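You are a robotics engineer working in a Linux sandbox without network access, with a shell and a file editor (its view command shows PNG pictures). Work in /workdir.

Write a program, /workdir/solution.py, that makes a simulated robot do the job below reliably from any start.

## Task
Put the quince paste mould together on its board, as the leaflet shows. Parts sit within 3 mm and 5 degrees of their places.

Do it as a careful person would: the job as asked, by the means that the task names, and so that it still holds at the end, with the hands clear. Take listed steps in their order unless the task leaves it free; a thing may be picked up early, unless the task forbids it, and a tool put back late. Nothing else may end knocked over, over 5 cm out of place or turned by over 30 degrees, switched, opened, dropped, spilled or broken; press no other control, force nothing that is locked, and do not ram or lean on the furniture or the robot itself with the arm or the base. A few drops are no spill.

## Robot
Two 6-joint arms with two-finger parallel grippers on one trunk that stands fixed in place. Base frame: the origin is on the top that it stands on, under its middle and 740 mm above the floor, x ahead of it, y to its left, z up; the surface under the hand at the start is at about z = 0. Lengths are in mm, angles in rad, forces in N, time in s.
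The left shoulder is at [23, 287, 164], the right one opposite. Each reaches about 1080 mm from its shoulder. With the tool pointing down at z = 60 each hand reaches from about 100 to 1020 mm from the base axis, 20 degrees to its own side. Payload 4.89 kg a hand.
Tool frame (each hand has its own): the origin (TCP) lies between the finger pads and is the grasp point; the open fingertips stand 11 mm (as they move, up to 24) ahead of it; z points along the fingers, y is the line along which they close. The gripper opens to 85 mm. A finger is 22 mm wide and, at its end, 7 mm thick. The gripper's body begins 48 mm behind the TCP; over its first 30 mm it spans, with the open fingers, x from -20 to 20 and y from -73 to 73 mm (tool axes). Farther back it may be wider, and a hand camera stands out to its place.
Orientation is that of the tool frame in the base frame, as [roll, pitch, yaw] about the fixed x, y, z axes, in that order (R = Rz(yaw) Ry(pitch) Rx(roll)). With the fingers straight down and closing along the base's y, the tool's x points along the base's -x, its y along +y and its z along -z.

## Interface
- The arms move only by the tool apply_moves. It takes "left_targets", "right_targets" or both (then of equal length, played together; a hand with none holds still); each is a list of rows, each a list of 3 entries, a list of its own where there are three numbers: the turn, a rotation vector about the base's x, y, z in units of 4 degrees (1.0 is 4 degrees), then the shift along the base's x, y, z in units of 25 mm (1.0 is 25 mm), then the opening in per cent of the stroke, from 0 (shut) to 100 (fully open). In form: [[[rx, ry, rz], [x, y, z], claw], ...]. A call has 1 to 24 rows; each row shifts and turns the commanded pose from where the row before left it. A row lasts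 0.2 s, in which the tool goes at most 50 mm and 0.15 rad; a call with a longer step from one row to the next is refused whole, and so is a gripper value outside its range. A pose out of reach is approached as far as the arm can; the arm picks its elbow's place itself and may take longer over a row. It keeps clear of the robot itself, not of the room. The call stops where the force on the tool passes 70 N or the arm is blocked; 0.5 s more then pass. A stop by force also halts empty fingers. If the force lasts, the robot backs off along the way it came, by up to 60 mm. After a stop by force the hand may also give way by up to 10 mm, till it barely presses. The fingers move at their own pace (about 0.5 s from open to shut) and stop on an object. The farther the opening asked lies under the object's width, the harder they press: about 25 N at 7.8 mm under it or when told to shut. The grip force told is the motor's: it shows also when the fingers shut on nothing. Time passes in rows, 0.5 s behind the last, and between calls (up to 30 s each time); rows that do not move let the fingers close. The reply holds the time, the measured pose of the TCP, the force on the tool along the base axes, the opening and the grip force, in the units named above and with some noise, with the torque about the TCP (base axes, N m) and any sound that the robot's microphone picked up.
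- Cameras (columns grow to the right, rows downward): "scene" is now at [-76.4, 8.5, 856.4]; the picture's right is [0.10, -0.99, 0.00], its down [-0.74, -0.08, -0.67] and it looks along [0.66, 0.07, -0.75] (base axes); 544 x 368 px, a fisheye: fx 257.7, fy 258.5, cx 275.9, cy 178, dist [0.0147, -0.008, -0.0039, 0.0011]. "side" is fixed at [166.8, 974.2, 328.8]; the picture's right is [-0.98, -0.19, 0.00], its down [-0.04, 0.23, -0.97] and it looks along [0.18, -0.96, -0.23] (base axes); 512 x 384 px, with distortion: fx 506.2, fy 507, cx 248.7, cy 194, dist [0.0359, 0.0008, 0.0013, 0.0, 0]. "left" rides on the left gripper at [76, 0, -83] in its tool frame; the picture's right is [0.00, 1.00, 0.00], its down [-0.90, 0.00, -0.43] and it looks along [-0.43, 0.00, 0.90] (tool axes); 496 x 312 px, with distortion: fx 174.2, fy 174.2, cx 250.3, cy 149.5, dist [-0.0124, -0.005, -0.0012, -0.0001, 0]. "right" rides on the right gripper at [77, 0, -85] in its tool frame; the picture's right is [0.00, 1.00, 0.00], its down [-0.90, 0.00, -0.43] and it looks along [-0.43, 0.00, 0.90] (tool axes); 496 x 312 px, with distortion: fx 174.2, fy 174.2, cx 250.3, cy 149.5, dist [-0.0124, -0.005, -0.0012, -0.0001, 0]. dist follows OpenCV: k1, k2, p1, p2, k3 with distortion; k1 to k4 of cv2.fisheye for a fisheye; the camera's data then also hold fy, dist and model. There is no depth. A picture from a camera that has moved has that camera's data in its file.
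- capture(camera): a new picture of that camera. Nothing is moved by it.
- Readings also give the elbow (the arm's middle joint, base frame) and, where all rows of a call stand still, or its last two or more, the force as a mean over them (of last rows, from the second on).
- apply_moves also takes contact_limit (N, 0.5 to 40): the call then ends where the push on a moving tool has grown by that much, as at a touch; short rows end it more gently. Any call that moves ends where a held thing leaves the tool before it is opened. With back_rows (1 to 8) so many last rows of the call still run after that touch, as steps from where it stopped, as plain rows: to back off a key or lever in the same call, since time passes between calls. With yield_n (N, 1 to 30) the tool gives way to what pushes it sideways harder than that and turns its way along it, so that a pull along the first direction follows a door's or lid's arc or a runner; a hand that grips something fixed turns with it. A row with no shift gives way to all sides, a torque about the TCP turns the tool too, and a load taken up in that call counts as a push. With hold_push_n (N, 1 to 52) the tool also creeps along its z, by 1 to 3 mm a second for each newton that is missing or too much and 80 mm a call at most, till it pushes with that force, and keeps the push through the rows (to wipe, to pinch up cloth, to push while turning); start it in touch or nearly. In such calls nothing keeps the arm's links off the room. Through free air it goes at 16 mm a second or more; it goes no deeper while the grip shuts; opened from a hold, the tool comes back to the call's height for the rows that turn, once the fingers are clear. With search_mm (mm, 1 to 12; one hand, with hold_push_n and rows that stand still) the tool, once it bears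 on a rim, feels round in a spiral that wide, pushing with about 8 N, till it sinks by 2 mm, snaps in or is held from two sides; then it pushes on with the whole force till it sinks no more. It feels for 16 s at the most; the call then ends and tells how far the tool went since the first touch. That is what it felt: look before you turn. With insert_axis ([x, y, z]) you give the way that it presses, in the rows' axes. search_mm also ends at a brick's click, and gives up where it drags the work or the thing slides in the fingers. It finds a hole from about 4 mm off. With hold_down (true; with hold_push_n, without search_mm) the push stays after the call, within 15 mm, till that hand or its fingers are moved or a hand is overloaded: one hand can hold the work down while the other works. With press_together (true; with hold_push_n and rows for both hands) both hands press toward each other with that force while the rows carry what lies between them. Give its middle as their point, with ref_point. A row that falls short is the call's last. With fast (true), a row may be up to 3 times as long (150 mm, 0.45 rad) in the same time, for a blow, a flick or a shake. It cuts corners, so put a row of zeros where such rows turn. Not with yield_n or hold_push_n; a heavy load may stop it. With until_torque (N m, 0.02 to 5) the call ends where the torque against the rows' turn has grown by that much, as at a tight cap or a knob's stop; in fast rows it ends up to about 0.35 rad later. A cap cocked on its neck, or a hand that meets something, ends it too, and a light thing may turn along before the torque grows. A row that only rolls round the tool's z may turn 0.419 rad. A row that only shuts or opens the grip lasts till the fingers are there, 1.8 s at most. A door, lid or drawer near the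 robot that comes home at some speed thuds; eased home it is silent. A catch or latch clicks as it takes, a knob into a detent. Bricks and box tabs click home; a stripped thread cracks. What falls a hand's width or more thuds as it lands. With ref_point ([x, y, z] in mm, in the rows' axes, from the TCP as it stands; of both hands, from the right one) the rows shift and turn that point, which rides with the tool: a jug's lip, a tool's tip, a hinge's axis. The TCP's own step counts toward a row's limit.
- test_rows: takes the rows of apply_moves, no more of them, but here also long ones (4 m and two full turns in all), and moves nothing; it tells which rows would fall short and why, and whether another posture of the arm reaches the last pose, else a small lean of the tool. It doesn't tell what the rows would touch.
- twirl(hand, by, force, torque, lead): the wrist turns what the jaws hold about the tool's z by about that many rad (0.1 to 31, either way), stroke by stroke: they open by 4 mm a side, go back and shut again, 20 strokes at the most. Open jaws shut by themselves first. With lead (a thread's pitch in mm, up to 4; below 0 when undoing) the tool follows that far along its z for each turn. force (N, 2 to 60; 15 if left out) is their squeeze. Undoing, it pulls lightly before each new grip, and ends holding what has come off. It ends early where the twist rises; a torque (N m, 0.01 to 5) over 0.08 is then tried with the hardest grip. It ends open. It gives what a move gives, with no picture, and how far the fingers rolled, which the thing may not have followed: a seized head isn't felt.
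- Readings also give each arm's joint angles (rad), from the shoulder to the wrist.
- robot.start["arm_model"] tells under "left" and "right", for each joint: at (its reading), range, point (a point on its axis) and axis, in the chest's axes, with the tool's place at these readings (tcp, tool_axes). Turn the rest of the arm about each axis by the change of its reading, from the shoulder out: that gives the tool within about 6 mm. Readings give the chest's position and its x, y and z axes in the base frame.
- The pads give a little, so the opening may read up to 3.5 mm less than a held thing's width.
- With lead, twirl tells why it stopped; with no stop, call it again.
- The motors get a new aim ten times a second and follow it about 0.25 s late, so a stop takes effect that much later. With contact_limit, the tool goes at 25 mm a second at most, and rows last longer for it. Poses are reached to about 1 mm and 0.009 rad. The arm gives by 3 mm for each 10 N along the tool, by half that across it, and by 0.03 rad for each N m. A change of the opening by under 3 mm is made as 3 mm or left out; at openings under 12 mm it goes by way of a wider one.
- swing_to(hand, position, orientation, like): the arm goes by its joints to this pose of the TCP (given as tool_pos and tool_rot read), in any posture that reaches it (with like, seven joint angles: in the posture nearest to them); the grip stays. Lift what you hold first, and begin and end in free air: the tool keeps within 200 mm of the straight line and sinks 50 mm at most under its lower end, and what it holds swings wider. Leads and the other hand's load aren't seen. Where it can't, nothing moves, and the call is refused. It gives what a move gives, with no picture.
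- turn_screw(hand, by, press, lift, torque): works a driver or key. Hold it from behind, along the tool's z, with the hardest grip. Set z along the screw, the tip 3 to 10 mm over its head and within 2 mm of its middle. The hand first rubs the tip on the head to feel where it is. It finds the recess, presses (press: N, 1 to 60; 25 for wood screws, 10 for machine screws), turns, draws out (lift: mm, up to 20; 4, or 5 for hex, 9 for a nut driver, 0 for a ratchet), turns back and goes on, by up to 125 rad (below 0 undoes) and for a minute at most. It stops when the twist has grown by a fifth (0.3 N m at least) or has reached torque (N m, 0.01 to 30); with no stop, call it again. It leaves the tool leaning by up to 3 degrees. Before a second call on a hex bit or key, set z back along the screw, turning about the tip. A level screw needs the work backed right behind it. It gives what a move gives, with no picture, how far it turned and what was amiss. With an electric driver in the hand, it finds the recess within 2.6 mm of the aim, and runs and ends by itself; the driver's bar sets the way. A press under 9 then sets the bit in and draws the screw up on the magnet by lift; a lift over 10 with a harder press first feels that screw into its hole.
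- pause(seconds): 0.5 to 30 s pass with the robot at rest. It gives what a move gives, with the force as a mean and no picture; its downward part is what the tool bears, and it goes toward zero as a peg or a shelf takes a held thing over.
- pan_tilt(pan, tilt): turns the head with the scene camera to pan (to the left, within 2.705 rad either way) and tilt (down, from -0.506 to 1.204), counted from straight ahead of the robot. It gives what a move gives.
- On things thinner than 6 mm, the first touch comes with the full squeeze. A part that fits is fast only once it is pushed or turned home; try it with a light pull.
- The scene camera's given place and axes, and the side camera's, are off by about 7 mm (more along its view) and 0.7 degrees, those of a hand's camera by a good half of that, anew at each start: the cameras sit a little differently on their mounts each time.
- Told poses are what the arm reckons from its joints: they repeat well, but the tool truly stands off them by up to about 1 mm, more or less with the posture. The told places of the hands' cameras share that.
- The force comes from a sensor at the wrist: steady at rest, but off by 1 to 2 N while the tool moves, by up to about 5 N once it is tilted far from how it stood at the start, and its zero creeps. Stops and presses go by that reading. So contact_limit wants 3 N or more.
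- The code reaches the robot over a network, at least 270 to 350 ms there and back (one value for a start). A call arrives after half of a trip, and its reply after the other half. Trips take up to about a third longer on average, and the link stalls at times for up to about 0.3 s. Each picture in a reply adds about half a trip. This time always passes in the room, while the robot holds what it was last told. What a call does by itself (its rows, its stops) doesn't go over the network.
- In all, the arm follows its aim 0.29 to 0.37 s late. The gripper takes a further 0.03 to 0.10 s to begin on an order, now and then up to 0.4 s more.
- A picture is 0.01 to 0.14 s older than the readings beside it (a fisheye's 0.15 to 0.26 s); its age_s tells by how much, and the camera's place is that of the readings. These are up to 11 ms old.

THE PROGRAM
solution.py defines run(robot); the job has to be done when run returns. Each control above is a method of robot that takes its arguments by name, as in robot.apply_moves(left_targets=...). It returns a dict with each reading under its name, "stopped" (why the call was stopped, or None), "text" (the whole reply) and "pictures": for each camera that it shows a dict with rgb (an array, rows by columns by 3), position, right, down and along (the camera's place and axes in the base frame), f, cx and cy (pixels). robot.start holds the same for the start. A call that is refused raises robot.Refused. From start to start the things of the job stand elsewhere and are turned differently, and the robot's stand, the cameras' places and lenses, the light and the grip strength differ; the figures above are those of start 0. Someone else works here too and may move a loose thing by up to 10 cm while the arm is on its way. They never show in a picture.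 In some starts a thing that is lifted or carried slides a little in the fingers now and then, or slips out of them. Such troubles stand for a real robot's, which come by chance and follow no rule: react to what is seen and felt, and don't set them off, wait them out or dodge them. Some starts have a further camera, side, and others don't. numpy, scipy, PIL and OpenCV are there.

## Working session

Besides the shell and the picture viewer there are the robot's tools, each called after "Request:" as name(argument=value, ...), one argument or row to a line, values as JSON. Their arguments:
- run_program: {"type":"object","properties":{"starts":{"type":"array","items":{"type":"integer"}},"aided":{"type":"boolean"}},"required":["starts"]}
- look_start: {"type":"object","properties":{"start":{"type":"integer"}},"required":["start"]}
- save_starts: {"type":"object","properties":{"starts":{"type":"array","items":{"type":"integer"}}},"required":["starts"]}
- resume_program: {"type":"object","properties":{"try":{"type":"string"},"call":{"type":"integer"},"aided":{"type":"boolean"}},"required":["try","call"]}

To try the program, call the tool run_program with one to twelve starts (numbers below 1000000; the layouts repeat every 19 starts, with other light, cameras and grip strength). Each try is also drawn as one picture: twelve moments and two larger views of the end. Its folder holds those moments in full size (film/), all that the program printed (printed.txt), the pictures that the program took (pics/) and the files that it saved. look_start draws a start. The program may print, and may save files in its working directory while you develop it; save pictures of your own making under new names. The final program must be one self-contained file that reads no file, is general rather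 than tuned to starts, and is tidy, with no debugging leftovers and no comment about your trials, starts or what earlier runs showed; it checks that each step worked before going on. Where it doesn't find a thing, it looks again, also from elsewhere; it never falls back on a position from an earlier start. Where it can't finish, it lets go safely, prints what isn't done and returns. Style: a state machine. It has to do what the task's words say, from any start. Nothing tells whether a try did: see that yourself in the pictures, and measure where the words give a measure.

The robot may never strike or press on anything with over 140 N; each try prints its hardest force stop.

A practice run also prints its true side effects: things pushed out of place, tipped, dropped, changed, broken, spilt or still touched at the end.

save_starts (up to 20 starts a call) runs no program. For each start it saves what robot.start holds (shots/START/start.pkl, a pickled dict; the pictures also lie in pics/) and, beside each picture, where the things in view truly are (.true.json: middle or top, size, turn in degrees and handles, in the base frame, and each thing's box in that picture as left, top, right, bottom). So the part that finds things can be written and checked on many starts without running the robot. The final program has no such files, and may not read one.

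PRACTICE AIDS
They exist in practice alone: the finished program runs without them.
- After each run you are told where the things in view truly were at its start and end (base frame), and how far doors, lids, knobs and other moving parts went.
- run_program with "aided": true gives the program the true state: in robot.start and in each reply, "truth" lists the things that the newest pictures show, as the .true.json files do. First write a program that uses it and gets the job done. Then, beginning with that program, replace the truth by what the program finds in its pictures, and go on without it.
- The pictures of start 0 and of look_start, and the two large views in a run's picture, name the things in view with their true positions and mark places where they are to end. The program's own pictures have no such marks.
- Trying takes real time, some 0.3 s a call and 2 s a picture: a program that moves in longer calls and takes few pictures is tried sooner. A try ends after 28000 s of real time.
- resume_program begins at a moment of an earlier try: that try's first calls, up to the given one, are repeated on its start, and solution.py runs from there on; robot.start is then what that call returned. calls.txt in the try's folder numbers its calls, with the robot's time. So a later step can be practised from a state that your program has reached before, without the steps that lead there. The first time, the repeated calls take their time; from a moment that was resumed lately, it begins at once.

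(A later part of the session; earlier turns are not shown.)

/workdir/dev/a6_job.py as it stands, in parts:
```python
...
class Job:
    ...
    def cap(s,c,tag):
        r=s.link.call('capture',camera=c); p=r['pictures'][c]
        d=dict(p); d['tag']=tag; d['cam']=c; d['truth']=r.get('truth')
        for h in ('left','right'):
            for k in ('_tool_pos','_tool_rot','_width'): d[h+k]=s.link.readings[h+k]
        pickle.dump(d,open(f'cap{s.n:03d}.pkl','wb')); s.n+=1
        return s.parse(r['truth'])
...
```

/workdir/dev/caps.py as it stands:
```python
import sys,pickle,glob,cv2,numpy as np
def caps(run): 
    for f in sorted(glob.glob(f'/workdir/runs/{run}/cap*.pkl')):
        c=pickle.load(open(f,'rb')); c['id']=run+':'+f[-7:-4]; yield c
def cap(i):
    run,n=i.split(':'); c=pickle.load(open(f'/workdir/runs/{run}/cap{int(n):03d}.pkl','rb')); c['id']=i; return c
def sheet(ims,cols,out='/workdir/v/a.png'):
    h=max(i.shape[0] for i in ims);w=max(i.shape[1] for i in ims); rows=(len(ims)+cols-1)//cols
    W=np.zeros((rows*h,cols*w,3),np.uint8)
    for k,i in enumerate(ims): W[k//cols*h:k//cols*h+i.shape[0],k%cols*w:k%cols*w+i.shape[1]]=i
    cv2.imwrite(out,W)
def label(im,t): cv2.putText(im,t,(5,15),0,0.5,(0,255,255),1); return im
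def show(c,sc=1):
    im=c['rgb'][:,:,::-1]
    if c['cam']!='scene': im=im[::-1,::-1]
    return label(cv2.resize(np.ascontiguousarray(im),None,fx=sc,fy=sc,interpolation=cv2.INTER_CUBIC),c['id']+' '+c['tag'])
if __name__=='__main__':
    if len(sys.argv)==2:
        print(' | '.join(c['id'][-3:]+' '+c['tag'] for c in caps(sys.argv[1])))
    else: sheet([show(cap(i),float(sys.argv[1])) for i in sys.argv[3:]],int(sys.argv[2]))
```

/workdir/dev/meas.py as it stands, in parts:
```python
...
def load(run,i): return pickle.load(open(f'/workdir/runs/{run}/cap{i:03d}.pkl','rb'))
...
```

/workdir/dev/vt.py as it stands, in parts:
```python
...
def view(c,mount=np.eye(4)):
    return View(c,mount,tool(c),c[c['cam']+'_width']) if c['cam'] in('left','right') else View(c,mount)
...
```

```bash
cd /workdir; cat dev/a2_parts.py dev/m4_arm.py dev/m5_plan.py dev/a6_job.py
```

```text
# ---------------------------------------------------------------- the kit
SIZE = dict(board=(300, 136, 34), side=(260, 12, 70), wall=(80, 8, 61), bar=(128, 14, 42),
            lid=(176, 95, 38), leaflet=(420, 193, 265), long_rack=(200, 104, 26), short_rack=(70, 140, 26))
GRIP_HEIGHT = dict(side=60, wall=54, bar=44, lid=42)
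GRIP_WIDTH = dict(side=12, wall=8, bar=14, lid=16)
ENTRY = dict(side=14, wall=62, bar=24, lid=6)
PLACES = [('side', upright(0, 41.5, 20, 0)), ('side', upright(0, -41.5, 20, np.pi)),
          ('wall', upright(0, 0, 28, np.pi / 2)), ('wall', upright(80, 0, 28, np.pi / 2)), ('wall', upright(-80, 0, 28, np.pi / 2)),
          ('bar', upright(112, 0, 66, np.pi / 2)), ('bar', upright(-112, 0, 66, np.pi / 2)),
          ('lid', upright(0, 0, 84, 0))]


@dataclass(eq=False)
class Thing:
    kind: str
    pose: np.ndarray

    def distance(self, points):
        local = apply(inverse(self.pose), points)
        length, width, height = SIZE[self.kind]
        beyond = np.abs(local - (0, 0, height / 2)) - np.array([length, width, height]) / 2
        distance = np.linalg.norm(np.maximum(beyond, 0), axis=-1) + np.minimum(beyond.max(-1), 0)
        if self.kind == 'leaflet':
            distance = np.maximum(distance, local @ (0, -0.89, 0.45) - 0.89 * width / 2)
        return distance


# ---------------------------------------------------------------- the arms

class Hitch(Exception):
    """A step did not go as planned."""


class Slipped(Hitch):
    """The part has left the fingers."""


class Link:
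    """Calls the robot and keeps its newest readings."""

    def __init__(self, robot):
        self.robot = robot
        self.readings = dict(robot.start)

    def call(self, name, **arguments):
        try:
            reply = getattr(self.robot, name)(**arguments)
        except self.robot.Refused as refusal:
            raise Hitch(f'{name} was refused: {refusal}') from None
        self.readings.update(reply)
        return reply


class Arm:
    STROKE = 85.0
    MAX_ROWS = 24
    MAX_ROW_TURN = 0.145
    MAX_TWIST = np.radians(166)

    def __init__(self, link, name):
        self.link, self.name = link, name
        self.side = 1 if name == 'left' else -1
        model = link.readings['arm_model'][name]
        self.base = np.array(model['point'][0][:2])
        self.offset = abs((np.array(model['tcp']) - model['point'][0]) @ model['axis'][1])
        self.aim = self.pose
        self.opening = self.STROKE
        self.mount = None
        self.ready_pose = self.from_polar(0, 220, 520, 0)
        self.park_pose = self.from_polar(-self.side * np.radians(65), 200, 700, 0)

    def reading(self, name):
        return self.link.readings[f'{self.name}_{name}']

    @property
    def pose(self):
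        rotation = Rotation.from_euler('xyz', self.reading('tool_rot'))
        return frame(self.reading('tool_pos'), rotation.as_matrix())

    @property
    def parked(self):
        return gap_between(self.aim, self.park_pose)[0] < 1

    def polar(self, pose):
        """A pose as the arm's heading, its reach, the height and the wrist's twist."""
        x, y = pose[:2, 3] - self.base
        distance = max(np.hypot(x, y), self.offset + 1)
        heading = wrap(np.arctan2(y, x) + self.side * np.arcsin(self.offset / distance))
        return np.array([heading, np.sqrt(distance ** 2 - self.offset ** 2), pose[2, 3],
                         wrap(yaw_of(pose @ FINGERS_DOWN) - heading)])

    def from_polar(self, heading, reach, z, twist):
        return (upright(*self.base, z, heading) @ upright(reach, -self.side * self.offset, 0, twist)
                @ FINGERS_DOWN)

    def arc(self, start, end):
        """Poses from start to end that swing round the arm's base and never wind the wrist up."""
        a, b = self.polar(start), self.polar(end)
        lean_a = turn_of((inverse(self.from_polar(*a)) @ start)[:3, :3])
        lean_b = turn_of((inverse(self.from_polar(*b)) @ end)[:3, :3])
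        heading, reach, z, twist = b - a
        length = np.linalg.norm([heading * (max(a[1], b[1]) + 50), reach, z])
        angle = abs(heading + twist) + np.linalg.norm(lean_b - lean_a)
        count = int(np.ceil(max(length / 36, angle / 0.14, 1)))
        return [self.from_polar(*(a + (b - a) * share))
                @ frame(rotation=turn(lean_a + (lean_b - lean_a) * share))
                for share in np.arange(1, count) / count] + [end]

    def row(self, start, end, share=1.0):
        rotation = np.degrees(turn_of(end[:3, :3] @ start[:3, :3].T)) / 4
        shift = (end[:3, 3] - start[:3, 3]) / 25
        return [(rotation * share).tolist(), (shift * share).tolist(),
                100 * self.opening / self.STROKE]

    def send(self, rows, **options):
        """Plays rows and returns why they were stopped, or None."""
        for first in range(0, len(rows), self.MAX_ROWS):
            targets = {f'{self.name}_targets': rows[first:first + self.MAX_ROWS]}
            stopped = self.link.call('apply_moves', **targets, **options)['stopped']
            if stopped:
                self.aim = self.pose
                if 'left the tool' in stopped:
                    raise Slipped(stopped)
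                return stopped
        return None

    def play(self, path, step=45, **options):
        rows = []
        for pose in path:
            distance, angle = gap_between(self.aim, pose)
            count = int(np.ceil(max(distance / step, angle / self.MAX_ROW_TURN, 1)))
            rows += [self.row(self.aim, pose, 1 / count)] * count
            self.aim = pose
        return self.send(rows, **options)

    def go(self, path, step=45):
        """Moves through free air and makes sure that the hand has arrived."""
        stopped = self.play(path, step)
        goal = self.aim
        if not stopped and gap_between(self.pose, goal)[0] > 3:
            self.aim = self.pose
            stopped = self.play([goal], step)
        if stopped or gap_between(self.pose, goal)[0] > 3:
            raise Hitch(stopped or f'the {self.name} hand fell short')

    def feel(self, goal, force):
        """Moves slowly to the goal; tells whether something was touched on the way."""
        return self.play([goal], step=5, contact_limit=force) is not None

    def set_opening(self, opening):
        self.opening = min(opening, self.STROKE)
        self.play([self.aim])

    def reaches(self, path):
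        picks = np.unique(np.linspace(0, len(path) - 1, self.MAX_ROWS).round().astype(int))
        poses = [self.aim] + [path[pick] for pick in picks]
        rows = [self.row(a, b) for a, b in zip(poses, poses[1:])]
        reply = self.link.call('test_rows', **{f'{self.name}_targets': rows})
        return 'every row is in reach' in reply['text']


# ---------------------------------------------------------------- keeping clear

def shell(stations, spacing=8.0):
    """Points on a body given by its cross-sections: (z, x from, x to, half width in y)."""
    stations = np.array(stations, float)
    points = []
    for a, b in zip(stations, stations[1:]):
        for z, x0, x1, half in np.linspace(a, b, int(np.abs(b - a).max() / spacing) + 2):
            for x in np.linspace(x0, x1, int((x1 - x0) / spacing) + 2):
                points += [(x, -half, z), (x, half, z)]
            for y in np.linspace(-half, half, int(2 * half / spacing) + 2):
                points += [(x0, y, z), (x1, y, z)]
    return np.array(points)


def hand_shell(opening):
    half = opening / 2
    tips = np.interp(opening, (0, 35, 60, 85), (24, 23, 19, 11))
    flare = np.interp(opening, (0, 35, 85), (64, 70, 77))
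    fingers = shell([(tips, -11, 11, half + 7), (tips - 6, -11, 11, half + 14),
                     (tips - 39, -11, 11, half + 14), (tips - 45, -16, 16, half + 33),
                     (tips - 89, -20, 20, flare), (tips - 101, -20, 20, flare)])
    wrist = shell([(-80, -58, 102, 24), (-170, -58, 102, 40)], spacing=16)
    flange = shell([(-170, -45, 45, 45), (-290, -45, 45, 45)], spacing=24)
    return np.vstack([fingers, wrist, flange])


def part_shell(kind):
    length, width, height = SIZE[kind]
    return shell([(z, -length / 2, length / 2, width / 2) for z in (0, height)], spacing=12)


class Room:
    """Tells how far a hand and its load stay from the things and from the robot's own body."""
    POST_RADIUS = 60
    BASE_RADIUS, BASE_TOP = 76, 240
    SHOULDER_RADIUS, SHOULDER_OFFSET, SHOULDER_HEIGHT = 80, 138, 164

    def __init__(self, arms, things):
        self.arms, self.things = arms, things

    def clearance(self, arm, path, points):
        poses = np.array(path)
        cloud = np.einsum('nij,kj->nki', poses[:, :3, :3], points) + poses[:, None, :3, 3]
        gaps = [thing.distance(cloud) for thing in self.things]
        gaps.append(np.linalg.norm(cloud[..., :2], axis=-1) - self.POST_RADIUS)
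        for body in self.arms:
            gaps.append(np.maximum(np.linalg.norm(cloud[..., :2] - body.base, axis=-1) - self.BASE_RADIUS,
                                   cloud[..., 2] - self.BASE_TOP))
            shoulders = [apply(upright(*body.base, self.SHOULDER_HEIGHT, body.polar(pose)[0]),
                               np.array([0, -body.side * self.SHOULDER_OFFSET, 0]))
                         for pose in (path if body is arm else [body.aim])]
            gaps.append(np.linalg.norm(cloud - np.array(shoulders)[:, None], axis=-1) - self.SHOULDER_RADIUS)
        return min(gap.min() for gap in gaps)

    def route(self, arm, goal, points, hub):
        """The lowest clear way to the goal that the arm can follow."""
        start = arm.aim
        needed = min(15, self.clearance(arm, [start, goal], points) - 1)
        low = max(start[2, 3], goal[2, 3])
        for level, detour in itertools.product((low, max(low, 270), max(low, 400)), (None, start, goal)):
            corners = [start, at_height(start, level), at_height(goal, level), goal]
            if detour is not None:
                heading, reach = arm.polar(frame((*hub, 0)))[:2]
                corners.insert(2, arm.from_polar(heading, reach, level, arm.polar(detour)[3]))
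            path = [pose for a, b in zip(corners, corners[1:]) if not np.allclose(a, b)
                    for pose in arm.arc(a, b)] or [goal]
            if self.clearance(arm, path, points) >= needed and arm.reaches(path):
                return path
        raise Hitch(f'the {arm.name} hand has no clear way')

import pickle
NAMES={'mould side':'side','cross wall':'wall','dark tie bar':'bar','mould lid':'lid','mould board':'board','leaflet':'leaflet','long rack':'long_rack','short rack':'short_rack'}
HOVER=175
class Job:
    def __init__(s,robot):
        s.link=Link(robot); s.arms=[Arm(s.link,n) for n in ('left','right')]; s.n=0; s.things=[]; s.cal=set(); s.placed=[]
    def cap(s,c,tag):
        r=s.link.call('capture',camera=c); p=r['pictures'][c]
        d=dict(p); d['tag']=tag; d['cam']=c; d['truth']=r.get('truth')
        for h in ('left','right'):
            for k in ('_tool_pos','_tool_rot','_width'): d[h+k]=s.link.readings[h+k]
        pickle.dump(d,open(f'cap{s.n:03d}.pkl','wb')); s.n+=1
        return s.parse(r['truth'])
    def parse(s,t):
        t=t['things'] if isinstance(t,dict) else t
        out=[]
        for x in t:
            if x['name'] in NAMES:
                th=Thing(NAMES[x['name']],upright(*x['centre'][:2],x['foot_top_z'][0],np.radians(x['yaw']))); th.tilt=x['tilt']; th.raw=x; out.append(th)
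        return out
    def room(s,*skip): return Room(s.arms,[t for t in s.things if t not in skip])
    def travel(s,arm,goal,part=None,hold=None):
        if arm.parked: arm.go(arm.arc(arm.aim,arm.ready_pose)+arm.arc(arm.ready_pose,arm.from_polar(0,330,400,0)))
        pts=hand_shell(arm.opening if part is None else GRIP_WIDTH[part.kind])
        if part is not None: pts=np.vstack([pts,apply(hold,part_shell(part.kind))])
        arm.go(s.room(part).route(arm,goal,pts,s.board.pose[:2,3]))
    def park(s,arm):
        if arm.parked: return
        up=at_height(arm.aim,max(arm.aim[2,3],400)); h,r,z,t=arm.polar(up); mid=arm.from_polar(h,220,460,t)
        arm.go([up]+arm.arc(up,mid)+arm.arc(mid,arm.ready_pose)+arm.arc(arm.ready_pose,arm.park_pose))
    def grasps(s,arm,part,place):
        k=part.kind; room=s.room(part); out=[]
        for slide,roll,pitch,flip,again in itertools.product((0,-18,18),(0,-9,9),(0,-20,20),(0,1),(0,1) if k!='side' else (0,)):
            if k in('lid',) and (roll or pitch or slide): continue
            if k!='bar' and roll: continue
            cost=abs(slide)/18+abs(roll)/6+abs(pitch)/10
            seat=upright(slide,0,GRIP_HEIGHT[k],np.pi*flip); lean=frame(rotation=turn([0,np.radians(pitch),0]))
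            hold=inverse(seat@lean@FINGERS_DOWN)
            pick=part.pose@frame((0,0,30))@frame(rotation=turn([np.radians(roll),0,0]))@frame((0,0,-30))@inverse(hold)
            target=s.board.pose@place@(HALF_TURN if again else np.eye(4))
            put=target@inverse(hold)
            tw=[arm.polar(p)[3] for p in (pick,put)]
            if max(map(abs,tw))>arm.MAX_TWIST-.15: continue
            out.append((cost+.1*abs(tw[0]-tw[1])+.1*abs(tw[1]),pick,hold,target,(slide,roll,pitch,flip,again)))
        for cost,pick,hold,target,desc in sorted(out,key=lambda o:o[0]):
            put=target@inverse(hold)
            c1=room.clearance(arm,[raised(pick,h) for h in (0,20,40,80,120)],hand_shell(GRIP_WIDTH[k]+14))
            c2=room.clearance(arm,[put,raised(put,40)],hand_shell(GRIP_WIDTH[k]+8))
            if c1<4 or c2<2: continue
            yield cost,pick,hold,target,desc+(round(c1),round(c2))
    def plan(s,arm,part,place,limit):
        for g in itertools.islice(s.grasps(arm,part,place),10):
            cost,pick,hold,target,desc=g
            if cost>limit: break
            put=target@inverse(hold)
            a,b=at_height(pick,HOVER),at_height(put,HOVER+20)
            lead=[arm.ready_pose] if arm.parked else []
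            st=lead[0] if lead else arm.aim
            if arm.reaches(lead+arm.arc(st,a)[::5]+[a,pick]) and arm.reaches(lead+arm.arc(st,b)[::5]+[b,put]): return g
    def calibrate(s,arm):
        if arm in s.cal: return
        s.cal.add(arm); arm.set_opening(85)
        h=arm.polar(s.board.pose)[0]; y0=yaw_of(s.board.pose)
        yaws=sorted([wrap(y0+k*np.pi/2-h) for k in range(4)])
        for i,t in enumerate(yaws):
            t=np.clip(t,-2.7,2.7)
            along=abs(np.cos(t+h-y0))>.7
            s.travel(arm,upright(*s.board.pose[:2,3],230 if along else 150,t+h)@frame((30,0,0))@FINGERS_DOWN); s.cap(arm.name,'cal')
    def update(s,part,seen,rad=130):
        c=[t for t in seen if t.kind==part.kind]
        if not c: print('not seen',part.kind); return False
        t=min(c,key=lambda t:np.linalg.norm(t.pose[:2,3]-part.pose[:2,3]))
        d,a=gap_between(t.pose,part.pose)
        if d>1.5 or a>.03 or t.tilt>1: print('MOVED',part.kind,round(d),round(np.degrees(a)),t.raw)
        part.pose=t.pose; return d<1.5 and a<.03
    def run(s):
        for a in s.arms: s.park(a)
        s.link.call('pan_tilt',pan=0,tilt=1.2)
        s.things=s.cap('scene','survey')
        def add(more):
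            for t in more:
                if t.kind in ('board','leaflet','long_rack','short_rack') and not any(o.kind==t.kind for o in s.things): s.things.append(t)
        add(s.parse(s.link.robot.start['truth']))
        for pan,tilt in ((0,1.0),(.3,.9),(-.3,.9),(0,.7),(.15,1.1),(-.15,1.1)):
            s.link.call('pan_tilt',pan=pan,tilt=tilt); add(s.cap('scene','survey'))
            if sum(t.kind in('board','leaflet') for t in s.things)==2: break
        s.link.call('pan_tilt',pan=0,tilt=1.2)
        s.board=next(t for t in s.things if t.kind=='board')
        arm=s.arms[0]
        for kind,place in PLACES:
            for attempt in range(4):
                parts=[t for t in s.things if t.kind==kind and t not in s.placed]
                part=min(parts,key=lambda t:np.linalg.norm(t.pose[:2,3]-s.board.pose[:2,3]))
                own=s.arms[0 if part.pose[1,3]>0 else 1]; other=s.arms[1 if part.pose[1,3]>0 else 0]
                first=[a for a in s.arms if not a.parked] or [own]
                order=[first[0],other if first[0] is own else own]
                g=None
                for limit,arm in itertools.product((1,3,9),order):
                    for o in s.arms:
                        if o is not arm: s.park(o)
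                    g=s.plan(arm,part,place,limit)
                    if g: break
                if not g: print('NO GRASP',kind,part.pose[:2,3]); return
                cost,pick,hold,target,desc=g
                s.calibrate(arm)
                arm.opening=GRIP_WIDTH[kind]+14
                s.travel(arm,at_height(pick,HOVER))
                if not s.update(part,s.cap(arm.name,'look '+kind)): continue
                arm.go([raised(pick,SIZE[kind][2]-GRIP_HEIGHT[kind]+36)])
                if not s.update(part,s.cap(arm.name,'near '+kind)):
                    arm.go([at_height(pick,HOVER)]); continue
                break
            if arm.feel(pick,6): print('TOUCH at pick',kind,arm.pose[2,3]); return
            arm.set_opening(0); w=arm.reading('width')
            s.cap(arm.name,'grip '+kind)
            def inhand(tag):
                seen=[t for t in s.cap(arm.name,tag+' '+kind) if t.kind==kind]
                e=arm.pose@hold
                if not seen: return None
                t=min(seen,key=lambda t:np.linalg.norm(t.pose[:3,3]-e[:3,3]))
                cen=apply(e,np.array([0,0,SIZE[kind][2]/2])); d=(np.array(t.raw['centre'])-cen)@e[:3,:3]
                if np.linalg.norm(d)>2 or t.tilt>1: print('  SLID',kind,tag,d.round(1),t.tilt,arm.reading('width'))
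                return d,t.tilt
            try:
                arm.go([raised(pick,20)],step=10)
                arm.go([at_height(arm.aim,120+GRIP_HEIGHT[kind])]); inhand('lifted')
                put=target@inverse(hold); top=at_height(put,max(120,target[2,3]+ENTRY[kind]+35)+GRIP_HEIGHT[kind])
                for side in (1,-1):
                    if kind in('side','lid'):
                        toward=-np.sign(put[0,1]) 
                        off=(-50*side,toward*(60 if kind=='side' else 90),0)
                    else: off=(-35-15*side,0,0)
                    goal=frame(top[:3,:3]@np.array(off)*(1,1,0))@top
                    try: s.travel(arm,goal,part,hold)
                    except Slipped: raise
                    except Hitch as e: print('  no sight',e); continue
                    inhand('sight')
                s.travel(arm,top,part,hold)
                arm.go([raised(put,ENTRY[kind]+8)]); r=inhand('hover')
                if r is not None and np.linalg.norm(r[0])>2:
                    hold=hold@frame(r[0]); put=target@inverse(hold); arm.go([raised(put,ENTRY[kind]+8)])
                jam=arm.feel(raised(put,3),12)
                if jam:
                    print('JAM',kind,(arm.pose[:3,3]-put[:3,3]).round(1)); s.cap(arm.name,'jam '+kind)
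                    r=s.link.call('apply_moves',**{arm.name+'_targets':[arm.row(put,put)]*3},hold_push_n=12,search_mm=3); arm.aim=arm.pose
                    print(r['text'][:300])
                else: arm.play([raised(put,-3)],step=5)
            except Slipped as e:
                print('SLIPPED',kind,arm.pose[:3,3].round(),s.link.readings['clock'],s.link.readings['text'][:400])
                s.link.call('pause',seconds=1)
                print([t.raw for t in s.cap(arm.name,'slip '+kind) if t.kind==kind]); s.park(arm); s.cap('scene','slip'); return
            print(kind,arm.name,desc,'w',w,'seat',(arm.pose[:3,3]-put[:3,3]).round(1),arm.reading('ft_force'))
            s.cap(arm.name,'in '+kind)
            arm.go([at_height(arm.aim,arm.pose[2,3])]); arm.set_opening(GRIP_WIDTH[kind]+8)
            part.pose=target; s.placed.append(part)
            arm.go([raised(arm.aim,45)]); arm.opening=85; arm.go([at_height(arm.aim,200)]); s.cap(arm.name,'done '+kind)
        for a in s.arms: s.park(a)
        s.cap('scene','end')
def run(robot):
    j=Job(robot)
    try: j.run()
    except Hitch as e:
        import traceback; traceback.print_exc(limit=-3); print('HITCH',e,j.link.readings['text'][:300])
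```

```bash
cd /workdir; cat dev/t6.py dev/mounts.py; cat dev/layouts.json | head -c 1500; echo; ls runs shots; python3 dev/caps.py 017_start21
```

```text
from shapefit import *
rng=np.random.default_rng(0); D={k:[] for k in range(5)}
for run in RUNS:
    for c in caps(run):
        if c['tag'].split()[0] not in('look','near','cal','done','sight') : continue
        v=mview(c); ts=[t for t in truth(c) if t.raw['tilt']==0 and t.kind!='board']+[Thing('board',board_truth(run))]
        rgb=cv2.GaussianBlur(v.rgb,(0,0),.7)+6; L=np.log(rgb)
        blue=(L[...,2]-L[...,0]>.25)&(L[...,2]>L[...,1])&(v.open>0)&(rgb[...,2]>50)
        if blue.sum()<500: continue
        ref=np.median(L[blue],0); F=L-ref
        cover=np.zeros(v.open.shape,np.uint8)
        for t in ts:
            for lo,hi in zip(t.shape.low,t.shape.high): v.paint(cover,apply(t.pose,np.array(list(itertools.product(*zip(lo,hi))))),1,margin=3)
            f=t.shape.faces; P=apply(t.pose,f[:,:3]+.3*f[:,3:6]); ok=v.shows(P,ts)
            px=v.project(P[ok])
            if not len(px): continue
            g=v.sample(np.hypot(*np.gradient(L[...,0]-L[...,2])).astype(np.float32),px)
            col=v.sample(F.astype(np.float32),px); raw=v.sample(L.astype(np.float32),px)
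            for w,a,b,gg in zip(f[ok,7],col,raw,g):
                if gg<.05 and rng.random()<.1: D[int(w)].append(np.r_[a,b])
        P=np.c_[rng.uniform(50,650,60),rng.uniform(-330,330,60),np.zeros(60)]; px=v.project(P)
        ok=(v.sample(v.open,px,0)>0)&(v.sample(cover,px,0)==0)
        if ok.any(): D[0]+=list(np.c_[v.sample(F.astype(np.float32),px[ok]),v.sample(L.astype(np.float32),px[ok])])
cols=[(255,120,0),(0,220,220),(0,0,255),(0,200,0),(200,200,200)]
ims=[np.zeros((600,600,3),np.uint8) for _ in range(6)]
for k in D:
    A=np.array(D[k]); print(k,len(A)); A=A[rng.permutation(len(A))[:4000]]
    for j,o in enumerate((0,3)):
        u=A[:,o]-A[:,o+1]; w=A[:,o+2]-A[:,o+1]; br=A[:,o+1]-(4.6 if o else 0)
        for im,(x,y) in zip(ims[3*j:],((u,w),(u,br/2),(w,br/2))):
            for a,b in zip(x,y): cv2.circle(im,(int(300+a*250),int(300-b*250)),0,cols[k],-1)
for im in ims:
    im[::50,::5]=90; im[::5,::50]=90; im[300,::2]=160; im[::2,300]=160
sheet(ims,3); pickle.dump(D,open('cols.pkl','wb'))
from shapefit import *
import pickle
M={}
for (run,h),(cs,oth) in calsets().items():
    vs=[view(c) for c in cs]; b=Thing('board',board_truth(run))
    first=int(cs[0]['id'][-3:])
    prev=[c for c in caps(run) if int(c['id'][-3:])<first and c['tag'].startswith('done')]
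    oth=oth+[t for t in truth(cs[0])+truth(cs[1]) if t.kind in('side','wall','bar') and t.pose[2,3]>15]
    align(b,vs,oth,(3,3,0,0,0,.02),reaches=(10,8,6,4,3,2,2,1.5),mount_spread=MS)
    M[run,h]=(inverse(vs[0].told)@vs[0].pose,b.pose); print(run,h,len(prev),six(inverse(board_truth(run))@b.pose),six(M[run,h][0]))
vs=[view(cap(f'004_start3:{i}')) for i in range(12)]; b=Thing('board',board_truth('004_start3'))
align(b,vs,[],(3,3,0,0,0,.02),reaches=(10,8,6,4,3,2,2,1.5),mount_spread=MS); M['004_start3','right']=(inverse(vs[0].told)@vs[0].pose,b.pose)
pickle.dump(M,open('mounts.pkl','wb'))
{"0": [["cross wall", 272.0, -322.0, -26.0], ["cross wall", 294.0, -277.0, -26.0], ["cross wall", 316.0, -232.0, -26.0], ["dark tie bar", 504.0, -261.0, -177.0], ["dark tie bar", 515.0, -78.0, 130.0], ["leaflet", 682.0, 25.0, -91.0], ["mould board", 360.0, 50.0, -90.0], ["mould lid", 550.0, 405.0, 80.0], ["mould side", 233.0, 336.0, 103.0], ["mould side", 295.0, 351.0, -77.0], ["short rack", 294.0, -277.0, -26.0]], "1": [["cross wall", 181.0, -303.0, 21.0], ["cross wall", 199.0, -349.0, 21.0], ["cross wall", 216.0, -396.0, 21.0], ["dark tie bar", 353.0, -433.0, -32.0], ["dark tie bar", 412.0, -67.0, 97.0], ["leaflet", 607.0, -152.0, -91.0], ["mould board", 310.0, -50.0, -90.0], ["mould lid", 584.0, 285.0, -82.0], ["mould side", 236.0, 310.0, 75.0], ["mould side", 298.0, 294.0, -105.0]], "2": [["cross wall", 192.0, -194.0, 4.0], ["cross wall", 196.0, -243.0, 4.0], ["cross wall", 199.0, -293.0, 4.0], ["dark tie bar", 295.0, -295.0, -110.0], ["dark tie bar", 417.0, -49.0, 88.0], ["leaflet", 601.0, -90.0, -84.0], ["long rack", 344.0, 325.0, -88.0], ["mould board", 310.0, 0.0, -90.0], ["mould lid", 596.0, 270.0, 26.0], ["mould side", 312.0, 324.0, 92.0], ["mould side", 376.0, 326.0, -88.0]], "3":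 [["cross wall", 195.0, -306.0, -11.0], ["cross wall", 204.0, -257.0, -11.0], ["cross wall", 213.0, -208.0, -11.0], ["dark tie bar", 454.0, 13.0, -74.0], ["dark tie bar", 457.0, -362.0, 133.0], ["leaflet", 610.0, -52.0, -87.0], ["long rack", 383.0, 351.0, -75.0], ["mould board", 310.0, 0.0
runs:
002_start3
003_start3
004_start3
005_start3
006_start3
007_start3
008_start6
009_start9
010_start1
010_start6
011_start6
012_start9
013_start9
014_start9
015_start9
016_start9
017_start20
017_start21
017_start22
017_start23
017_start24
017_start25
017_start26
017_start27
017_start29
017_start30
017_start31
017_start32

shots:
0
1
10
11
12
13
14
15
16
17
18
2
3
4
5
6
7
8
9
000 survey | 001 survey | 002 cal | 003 cal | 004 cal | 005 cal | 006 look side | 007 near side | 008 grip side | 009 lifted side | 010 sight side | 011 sight side | 012 hover side | 013 jam side | 014 in side | 015 done side | 016 look side | 017 near side | 018 grip side | 019 lifted side | 020 sight side | 021 sight side | 022 hover side | 023 in side | 024 done side | 025 look wall | 026 near wall | 027 grip wall | 028 lifted wall | 029 sight wall | 030 sight wall | 031 hover wall | 032 in wall | 033 done wall | 034 look wall | 035 near wall | 036 grip wall | 037 lifted wall | 038 sight wall | 039 sight wall | 040 hover wall | 041 in wall | 042 done wall | 043 look wall | 044 near wall | 045 grip wall | 046 lifted wall | 047 sight wall | 048 sight wall | 049 hover wall | 050 in wall | 051 done wall | 052 look bar | 053 near bar | 054 grip bar | 055 lifted bar | 056 sight bar | 057 sight bar | 058 hover bar | 059 in bar | 060 done bar | 061 look bar | 062 near bar | 063 grip bar | 064 lifted bar | 065 sight bar | 066 sight bar | 067 hover bar | 068 in bar | 069 done bar | 070 look lid | 071 near lid | 072 grip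 lid | 073 lifted lid | 074 sight lid | 075 sight lid | 076 hover lid | 077 in lid | 078 done lid | 079 end
```

```bash
cd /workdir/dev; python3 caps.py 1.2 3 017_start21:0 017_start21:1 017_start22:0 017_start23:0 017_start24:0 017_start25:0 017_start26:0 017_start27:0 017_start29:0; cp ../v/a.png ../v/b.png; python3 caps.py 1.2 3 017_start21:6 017_start21:7 017_start21:10 017_start21:25 017_start21:29 017_start21:52 017_start21:56 017_start21:70 017_start21:74; python3 - <<'E'
import json
L=json.load(open('layouts.json'))
for k in L: print(k,[(t[0].split()[-1] if 'rack' not in t[0] else t[0],int(t[1]),int(t[2]),int(t[3])) for t in L[k]])
E
```

```text
0 [('wall', 272, -322, -26), ('wall', 294, -277, -26), ('wall', 316, -232, -26), ('bar', 504, -261, -177), ('bar', 515, -78, 130), ('leaflet', 682, 25, -91), ('board', 360, 50, -90), ('lid', 550, 405, 80), ('side', 233, 336, 103), ('side', 295, 351, -77), ('short rack', 294, -277, -26)]
1 [('wall', 181, -303, 21), ('wall', 199, -349, 21), ('wall', 216, -396, 21), ('bar', 353, -433, -32), ('bar', 412, -67, 97), ('leaflet', 607, -152, -91), ('board', 310, -50, -90), ('lid', 584, 285, -82), ('side', 236, 310, 75), ('side', 298, 294, -105)]
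2 [('wall', 192, -194, 4), ('wall', 196, -243, 4), ('wall', 199, -293, 4), ('bar', 295, -295, -110), ('bar', 417, -49, 88), ('leaflet', 601, -90, -84), ('long rack', 344, 325, -88), ('board', 310, 0, -90), ('lid', 596, 270, 26), ('side', 312, 324, 92), ('side', 376, 326, -88)]
3 [('wall', 195, -306, -11), ('wall', 204, -257, -11), ('wall', 213, -208, -11), ('bar', 454, 13, -74), ('bar', 457, -362, 133), ('leaflet', 610, -52, -87), ('long rack', 383, 351, -75), ('board', 310, 0, -90), ('lid', 587, 316, 81), ('side', 352, 343, 105), ('side', 414, 360, -75), ('short rack', 204, -257, -11)]
4 [('wall', 279, -372, -9), ('wall', 287, -323, -9), ('wall', 294, -273, -9), ('bar', 104, -261, -55), ('bar', 379, -308, 109), ('leaflet', 580, -46, -100), ('long rack', 245, 254, -93), ('board', 310, -50, -90), ('lid', 469, 312, -100), ('side', 213, 256, 87), ('side', 277, 253, -93), ('short rack', 287, -323, -9)]
5 [('wall', 342, -418, -10), ('wall', 350, -369, -10), ('wall', 359, -320, -10), ('bar', 362, -562, -31), ('bar', 469, -270, 91), ('leaflet', 641, -232, -89), ('long rack', 267, 244, -80), ('board', 360, -100, -90), ('lid', 578, 295, -75), ('side', 236, 239, 100), ('side', 299, 249, -80)]
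6 [('wall', 195, -264, 5), ('wall', 199, -314, 5), ('wall', 204, -364, 5), ('bar', -34, -182, 124), ('bar', 404, -315, -115), ('leaflet', 511, 40, -87), ('board', 210, 0, -90), ('lid', 464, 362, 165), ('side', 229, 337, 98), ('side', 292, 346, -82)]
7 [('wall', 164, -258, 36), ('wall', 194, -298, 36), ('wall', 223, -339, 36), ('bar', 148, 23, 134), ('bar', 438, -280, -107), ('leaflet', 616, -102, -85), ('board', 310, 0, -90), ('lid', 619, 221, -149), ('side', 234, 305, 96), ('side', 297, 312, -84), ('short rack', 194, -298, 36)]
8 [('wall', 203, -201, 2), ('wall', 205, -251, 2), ('wall', 208, -301, 2), ('bar', 304, -333, -89), ('bar', 395, -327, -43), ('leaflet', 592, -32, -89), ('long rack', 373, 280, -85), ('board', 360, -50, -90), ('lid', 571, 376, 21), ('side', 341, 278, 95), ('side', 405, 283, -85)]
9 [('wall', 350, -243, 1), ('wall', 351, -293, 1), ('wall', 352, -343, 1), ('bar', 525, -378, 133), ('bar', 527, -197, -125), ('leaflet', 684, -50, -90), ('board', 360, 0, -90), ('lid', 609, 349, 37), ('side', 350, 313, 111), ('side', 410, 336, -69), ('short rack', 351, -293, 1)]
10 [('wall', 184, -330, -14), ('wall', 196, -281, -14), ('wall', 208, -233, -14), ('bar', 371, 22, 92), ('bar', 402, -253, -88), ('long rack', 309, 398, -103), ('lid', 455, 466, 92), ('side', 277, 405, 77), ('side', 340, 391, -103)]
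11 [('wall', 236, -220, 26), ('wall', 258, -265, 26), ('wall', 280, -310, 26), ('bar', 84, -117, -58), ('bar', 412, -317, -82), ('leaflet', 542, -3, -95), ('board', 260, 50, -90), ('lid', 469, 331, 139), ('side', 238, 379, 79), ('side', 300, 367, -101), ('short rack', 258, -265, 26)]
12 [('wall', 231, -259, 31), ('wall', 258, -302, 31), ('wall', 284, -345, 31), ('bar', 221, -130, 118), ('bar', 418, -407, -38), ('leaflet', 559, -98, -93), ('long rack', 307, 263, -86), ('board', 360, -50, -90), ('lid', 636, 284, 130), ('side', 276, 261, 94), ('side', 339, 265, -86), ('short rack', 258, -302, 31)]
13 [('wall', 278, -396, -4), ('wall', 282, -346, -4), ('wall', 285, -296, -4), ('bar', 169, -299, 133), ('bar', 308, -507, 53), ('long rack', 249, 216, -94), ('lid', 421, 215, -167), ('side', 217, 218, 86), ('side', 280, 213, -94)]
14 [('wall', 235, -203, 34), ('wall', 262, -245, 34), ('wall', 290, -287, 34), ('bar', 433, -97, 62), ('bar', 445, -294, 132), ('leaflet', 634, -50, -90), ('board', 310, 0, -90), ('lid', 535, 305, -108), ('side', 319, 308, 97), ('side', 382, 316, -83), ('short rack', 262, -245, 34)]
15 [('wall', 178, -206, 36), ('wall', 208, -246, 36), ('wall', 238, -287, 36), ('bar', 471, -243, -74), ('bar', 568, -295, 34), ('leaflet', 650, -7, -97), ('board', 360, 50, -90), ('lid', 522, 378, 38), ('side', 277, 400, 61), ('side', 333, 369, -119)]
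16 [('wall', 179, -226, 11), ('wall', 189, -275, 11), ('wall', 199, -325, 11), ('bar', 372, -249, -137), ('bar', 430, -107, 73), ('leaflet', 618, -37, -89), ('board', 310, 0, -90), ('lid', 501, 356, 151), ('side', 281, 360, 80), ('side', 344, 350, -100)]
17 [('wall', 213, -249, -2), ('wall', 215, -199, -2), ('wall', 217, -149, -2), ('bar', 342, -310, -66), ('bar', 389, -132, 178), ('leaflet', 658, -23, -84), ('long rack', 349, 395, -109), ('board', 360, 50, -90), ('lid', 547, 402, 3), ('side', 319, 405, 71), ('side', 379, 385, -109)]
18 [('wall', 207, -327, 16), ('wall', 220, -375, 16), ('wall', 234, -423, 16), ('bar', 154, -140, 88), ('bar', 410, -441, 53), ('leaflet', 553, -106, -96), ('board', 310, -50, -90), ('lid', 422, 324, 174), ('side', 189, 259, 102), ('side', 251, 273, -78), ('short rack', 220, -375, 16)]
```

View /workdir/v/b.png

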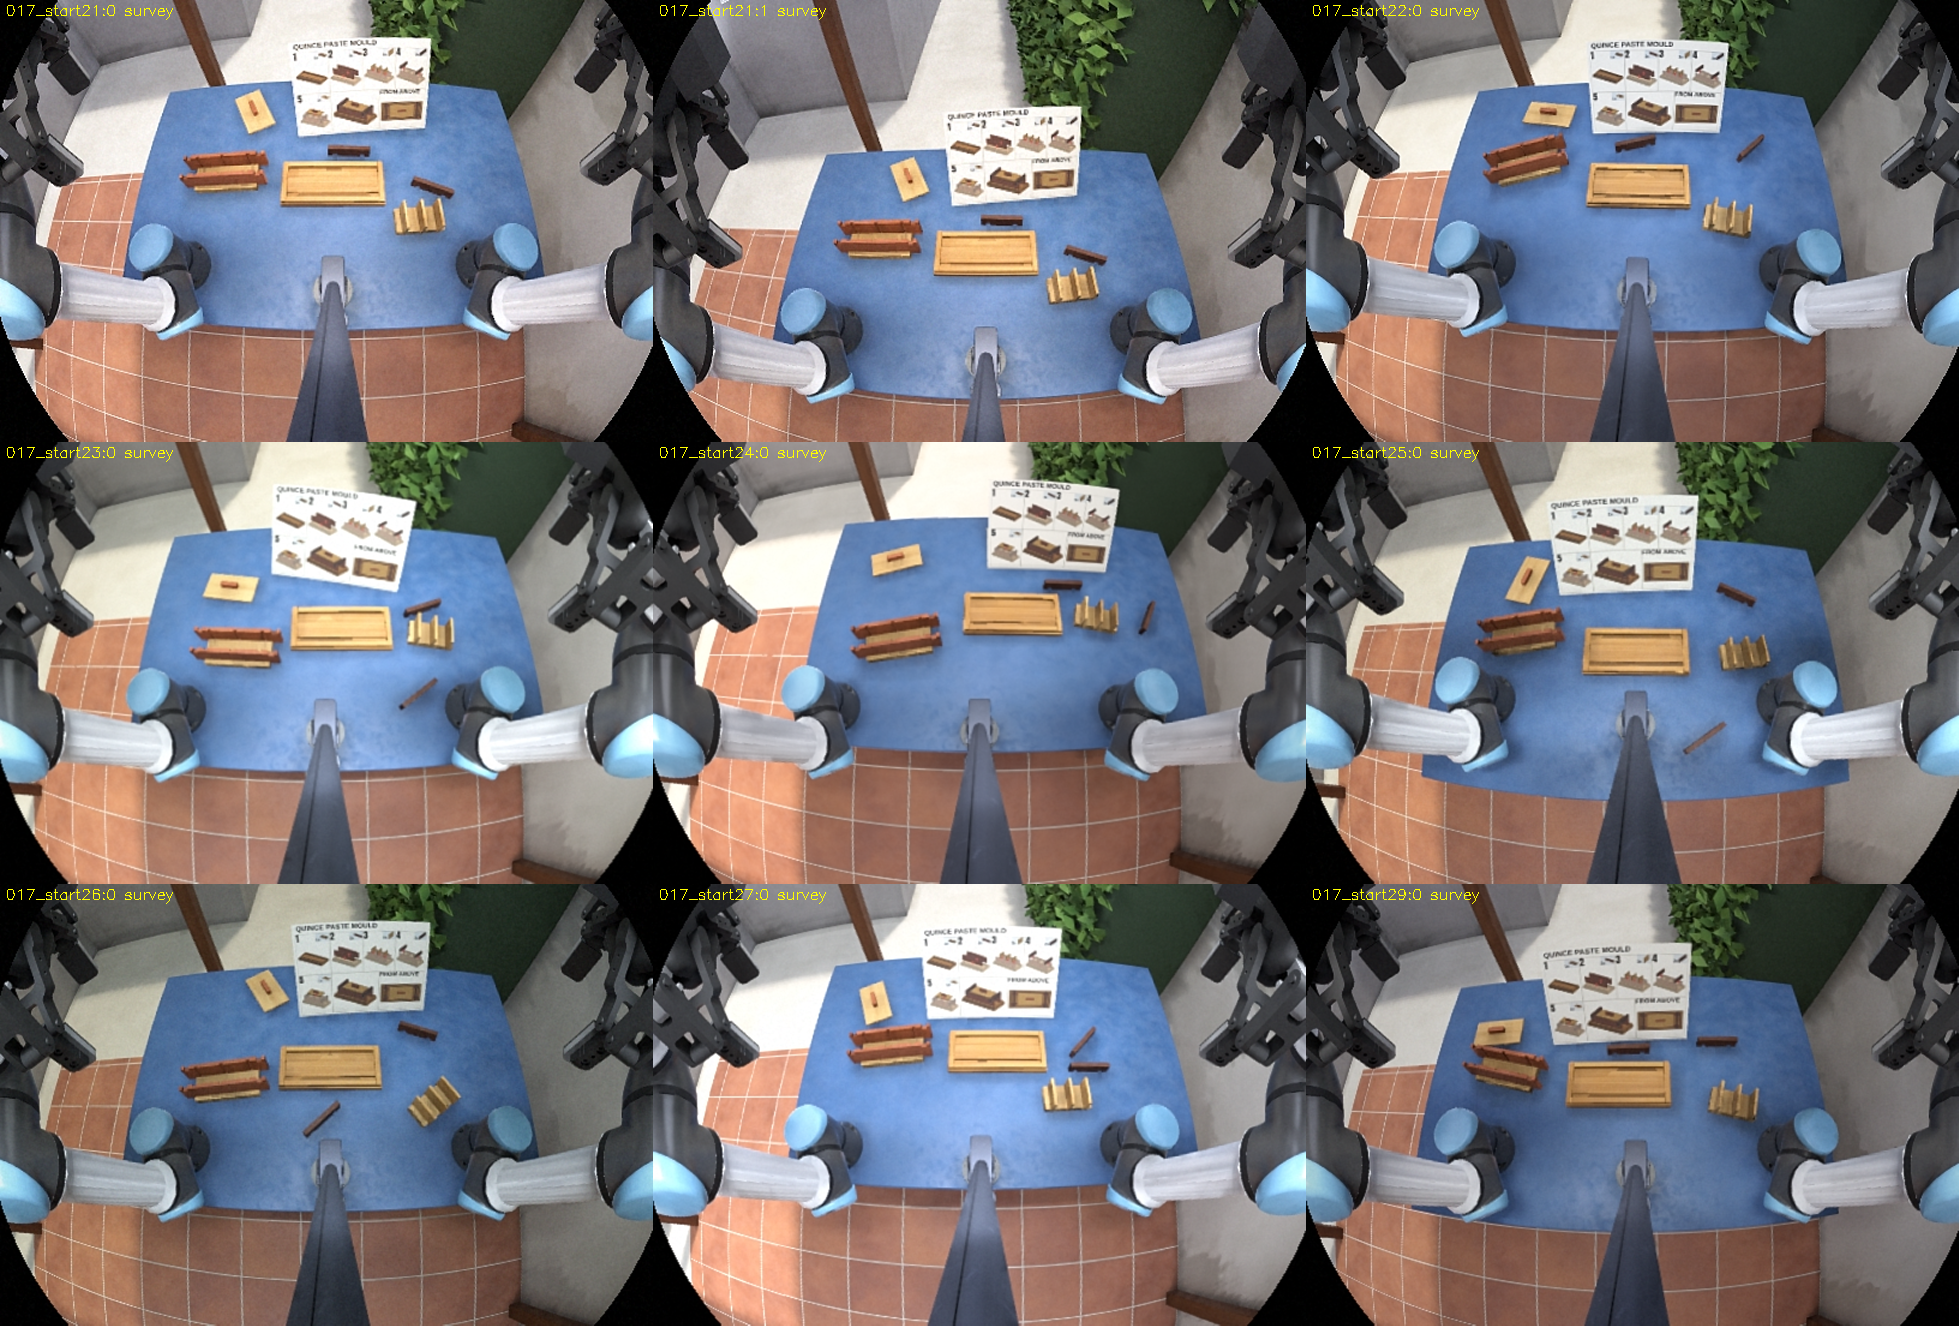

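View /workdir/v/a.png

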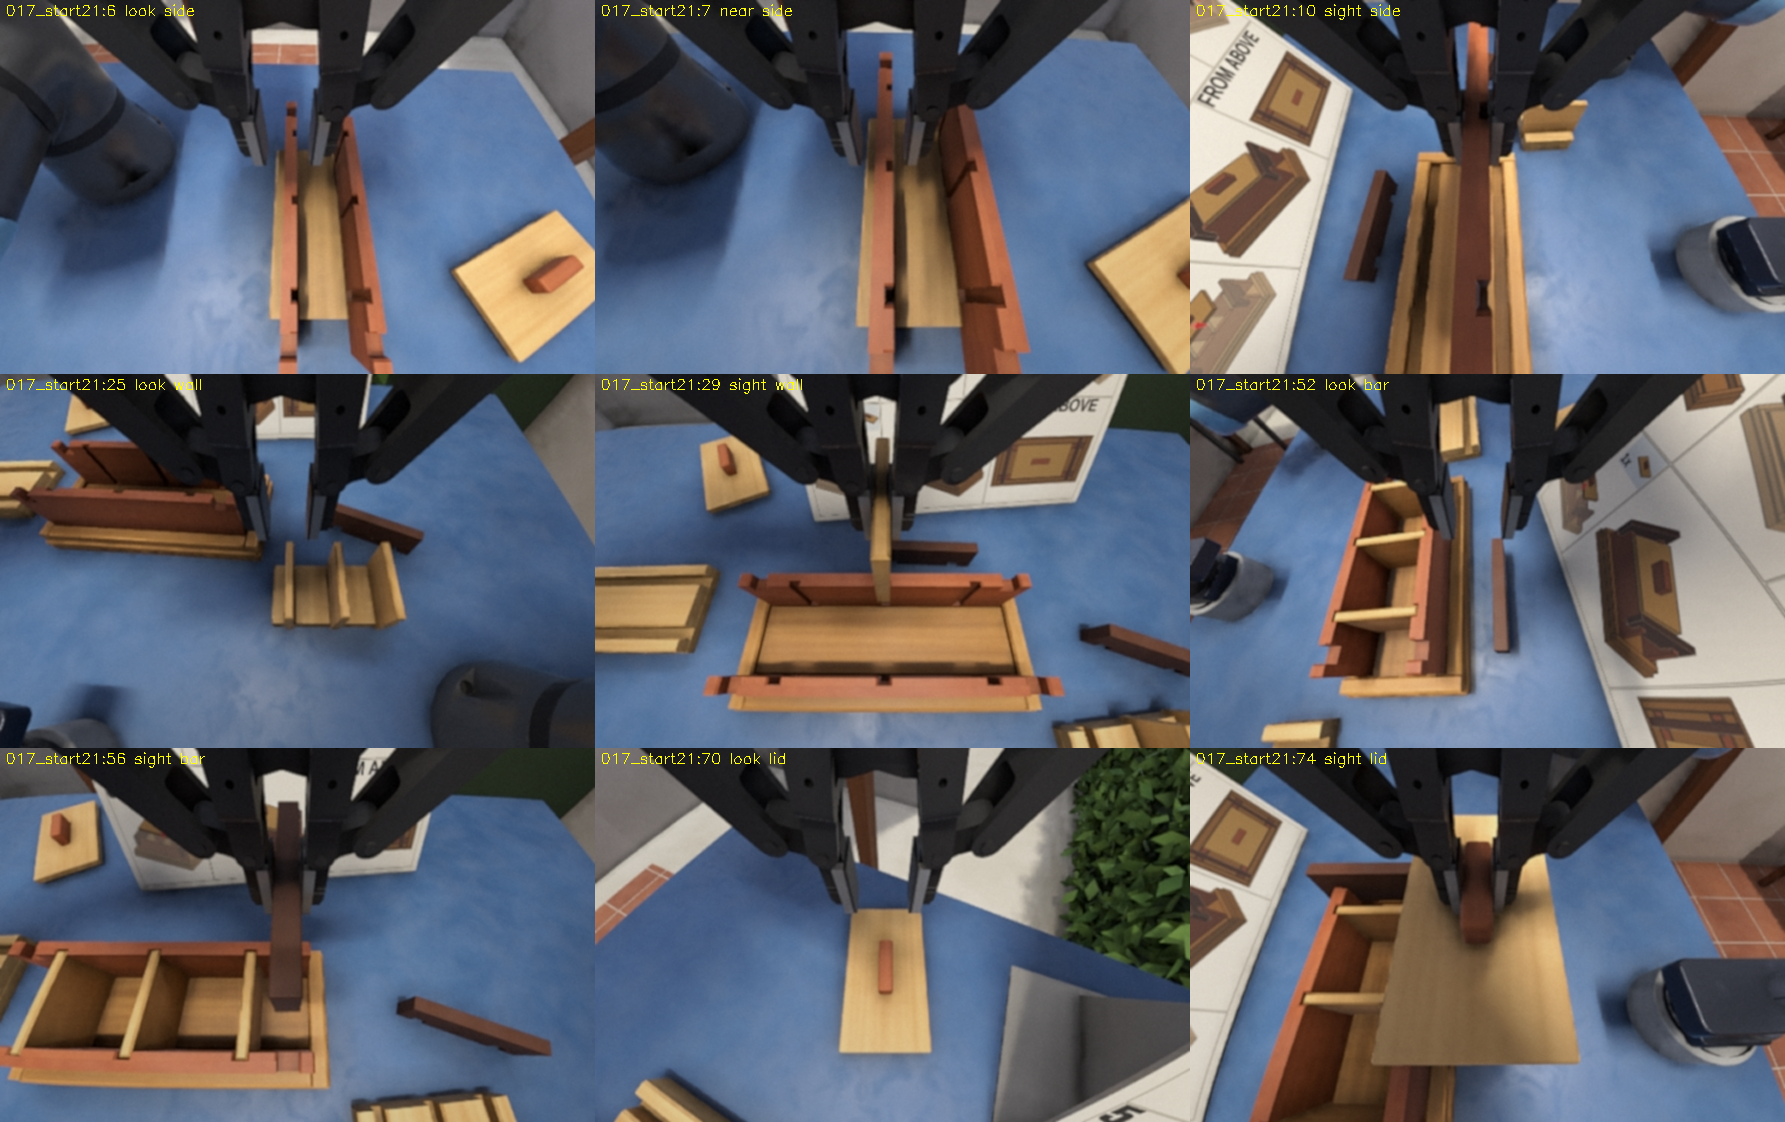

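```bash
cd /workdir/dev; cat > t7.py <<'E'
from shapefit import *
D=pickle.load(open('cols.pkl','rb'))
out=[]
for k in range(5):
    A=np.array(D[k])[:,:3]; X=np.c_[A[:,0]-A[:,1],A[:,2]-A[:,1],A[:,1]]
    keep=np.ones(len(X),bool)
    if k==4: keep=(np.abs(X[:,0]-.29)<.15)&(np.abs(X[:,1]+.34)<.2)&(X[:,2]>-.3)
    for it in range(4):
        m=X[keep].mean(0); C=np.cov(X[keep].T); d=((X-m)@np.linalg.inv(C)*(X-m)).sum(1); keep=d<14
    print(k,len(X),keep.mean().round(2),m,np.sqrt(np.diag(C)),(C/np.outer(*[np.sqrt(np.diag(C))]*2))[[0,0,1],[1,2,2]])
    out.append((m,C))
pickle.dump(out,open('gauss.pkl','wb'))
def classify(v):
    L=np.log(cv2.GaussianBlur(v.rgb,(0,0),.7)+6)
    blue=(L[...,2]-L[...,0]>.25)&(L[...,2]>L[...,1])&(v.open>0)&(L[...,2]>np.log(50))
    F=L-np.median(L[blue],0); X=np.dstack([F[...,0]-F[...,1],F[...,2]-F[...,1],F[...,1]])
    P=[]
    for m,C in out:
        C=C+np.diag([.03,.03,.1])**2
        d=((X-m)@np.linalg.inv(C)*(X-m)).sum(-1); P.append(np.exp(-d/2)/np.sqrt(np.linalg.det(C)))
    P.append(np.full_like(P[0],.5)); P=np.dstack(P); return P/P.sum(-1,keepdims=True)
cols=np.array([(255,120,0),(0,220,220),(0,0,255),(0,160,0),(255,255,255),(0,0,0)])
ims=[]
for i in sys.argv[1:]:
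    c=cap(i); v=view(c); im=(classify(v)@cols).astype(np.uint8); im[v.open==0]=60
    if c['cam']!='scene': im=im[::-1,::-1]
    ims.append(cv2.resize(np.ascontiguousarray(im),None,fx=1.1,fy=1.1))
sheet(ims,3)
E
python3 t7.py 017_start21:0 017_start23:0 017_start25:0 017_start26:0 017_start27:0 017_start29:0 017_start21:6 017_start21:10 017_start21:29 017_start21:52 017_start21:56 017_start21:74
```

```text
0 5680 0.91 [ 0.02 -0.01  0.  ] [0.04 0.03 0.19] [-0.8   0.13 -0.55]
1 9068 0.96 [ 0.54 -0.73 -0.11] [0.07 0.08 0.43] [-0.81 -0.72  0.49]
2 4223 0.97 [ 0.77 -0.63 -0.56] [0.08 0.1  0.41] [-0.76 -0.57  0.48]
3 1967 0.96 [ 0.6  -0.4  -0.96] [0.07 0.08 0.39] [-0.81 -0.11 -0.31]
4 754 0.64 [ 0.29 -0.34  0.53] [0.02 0.02 0.13] [-0.42 -0.03 -0.22]
```

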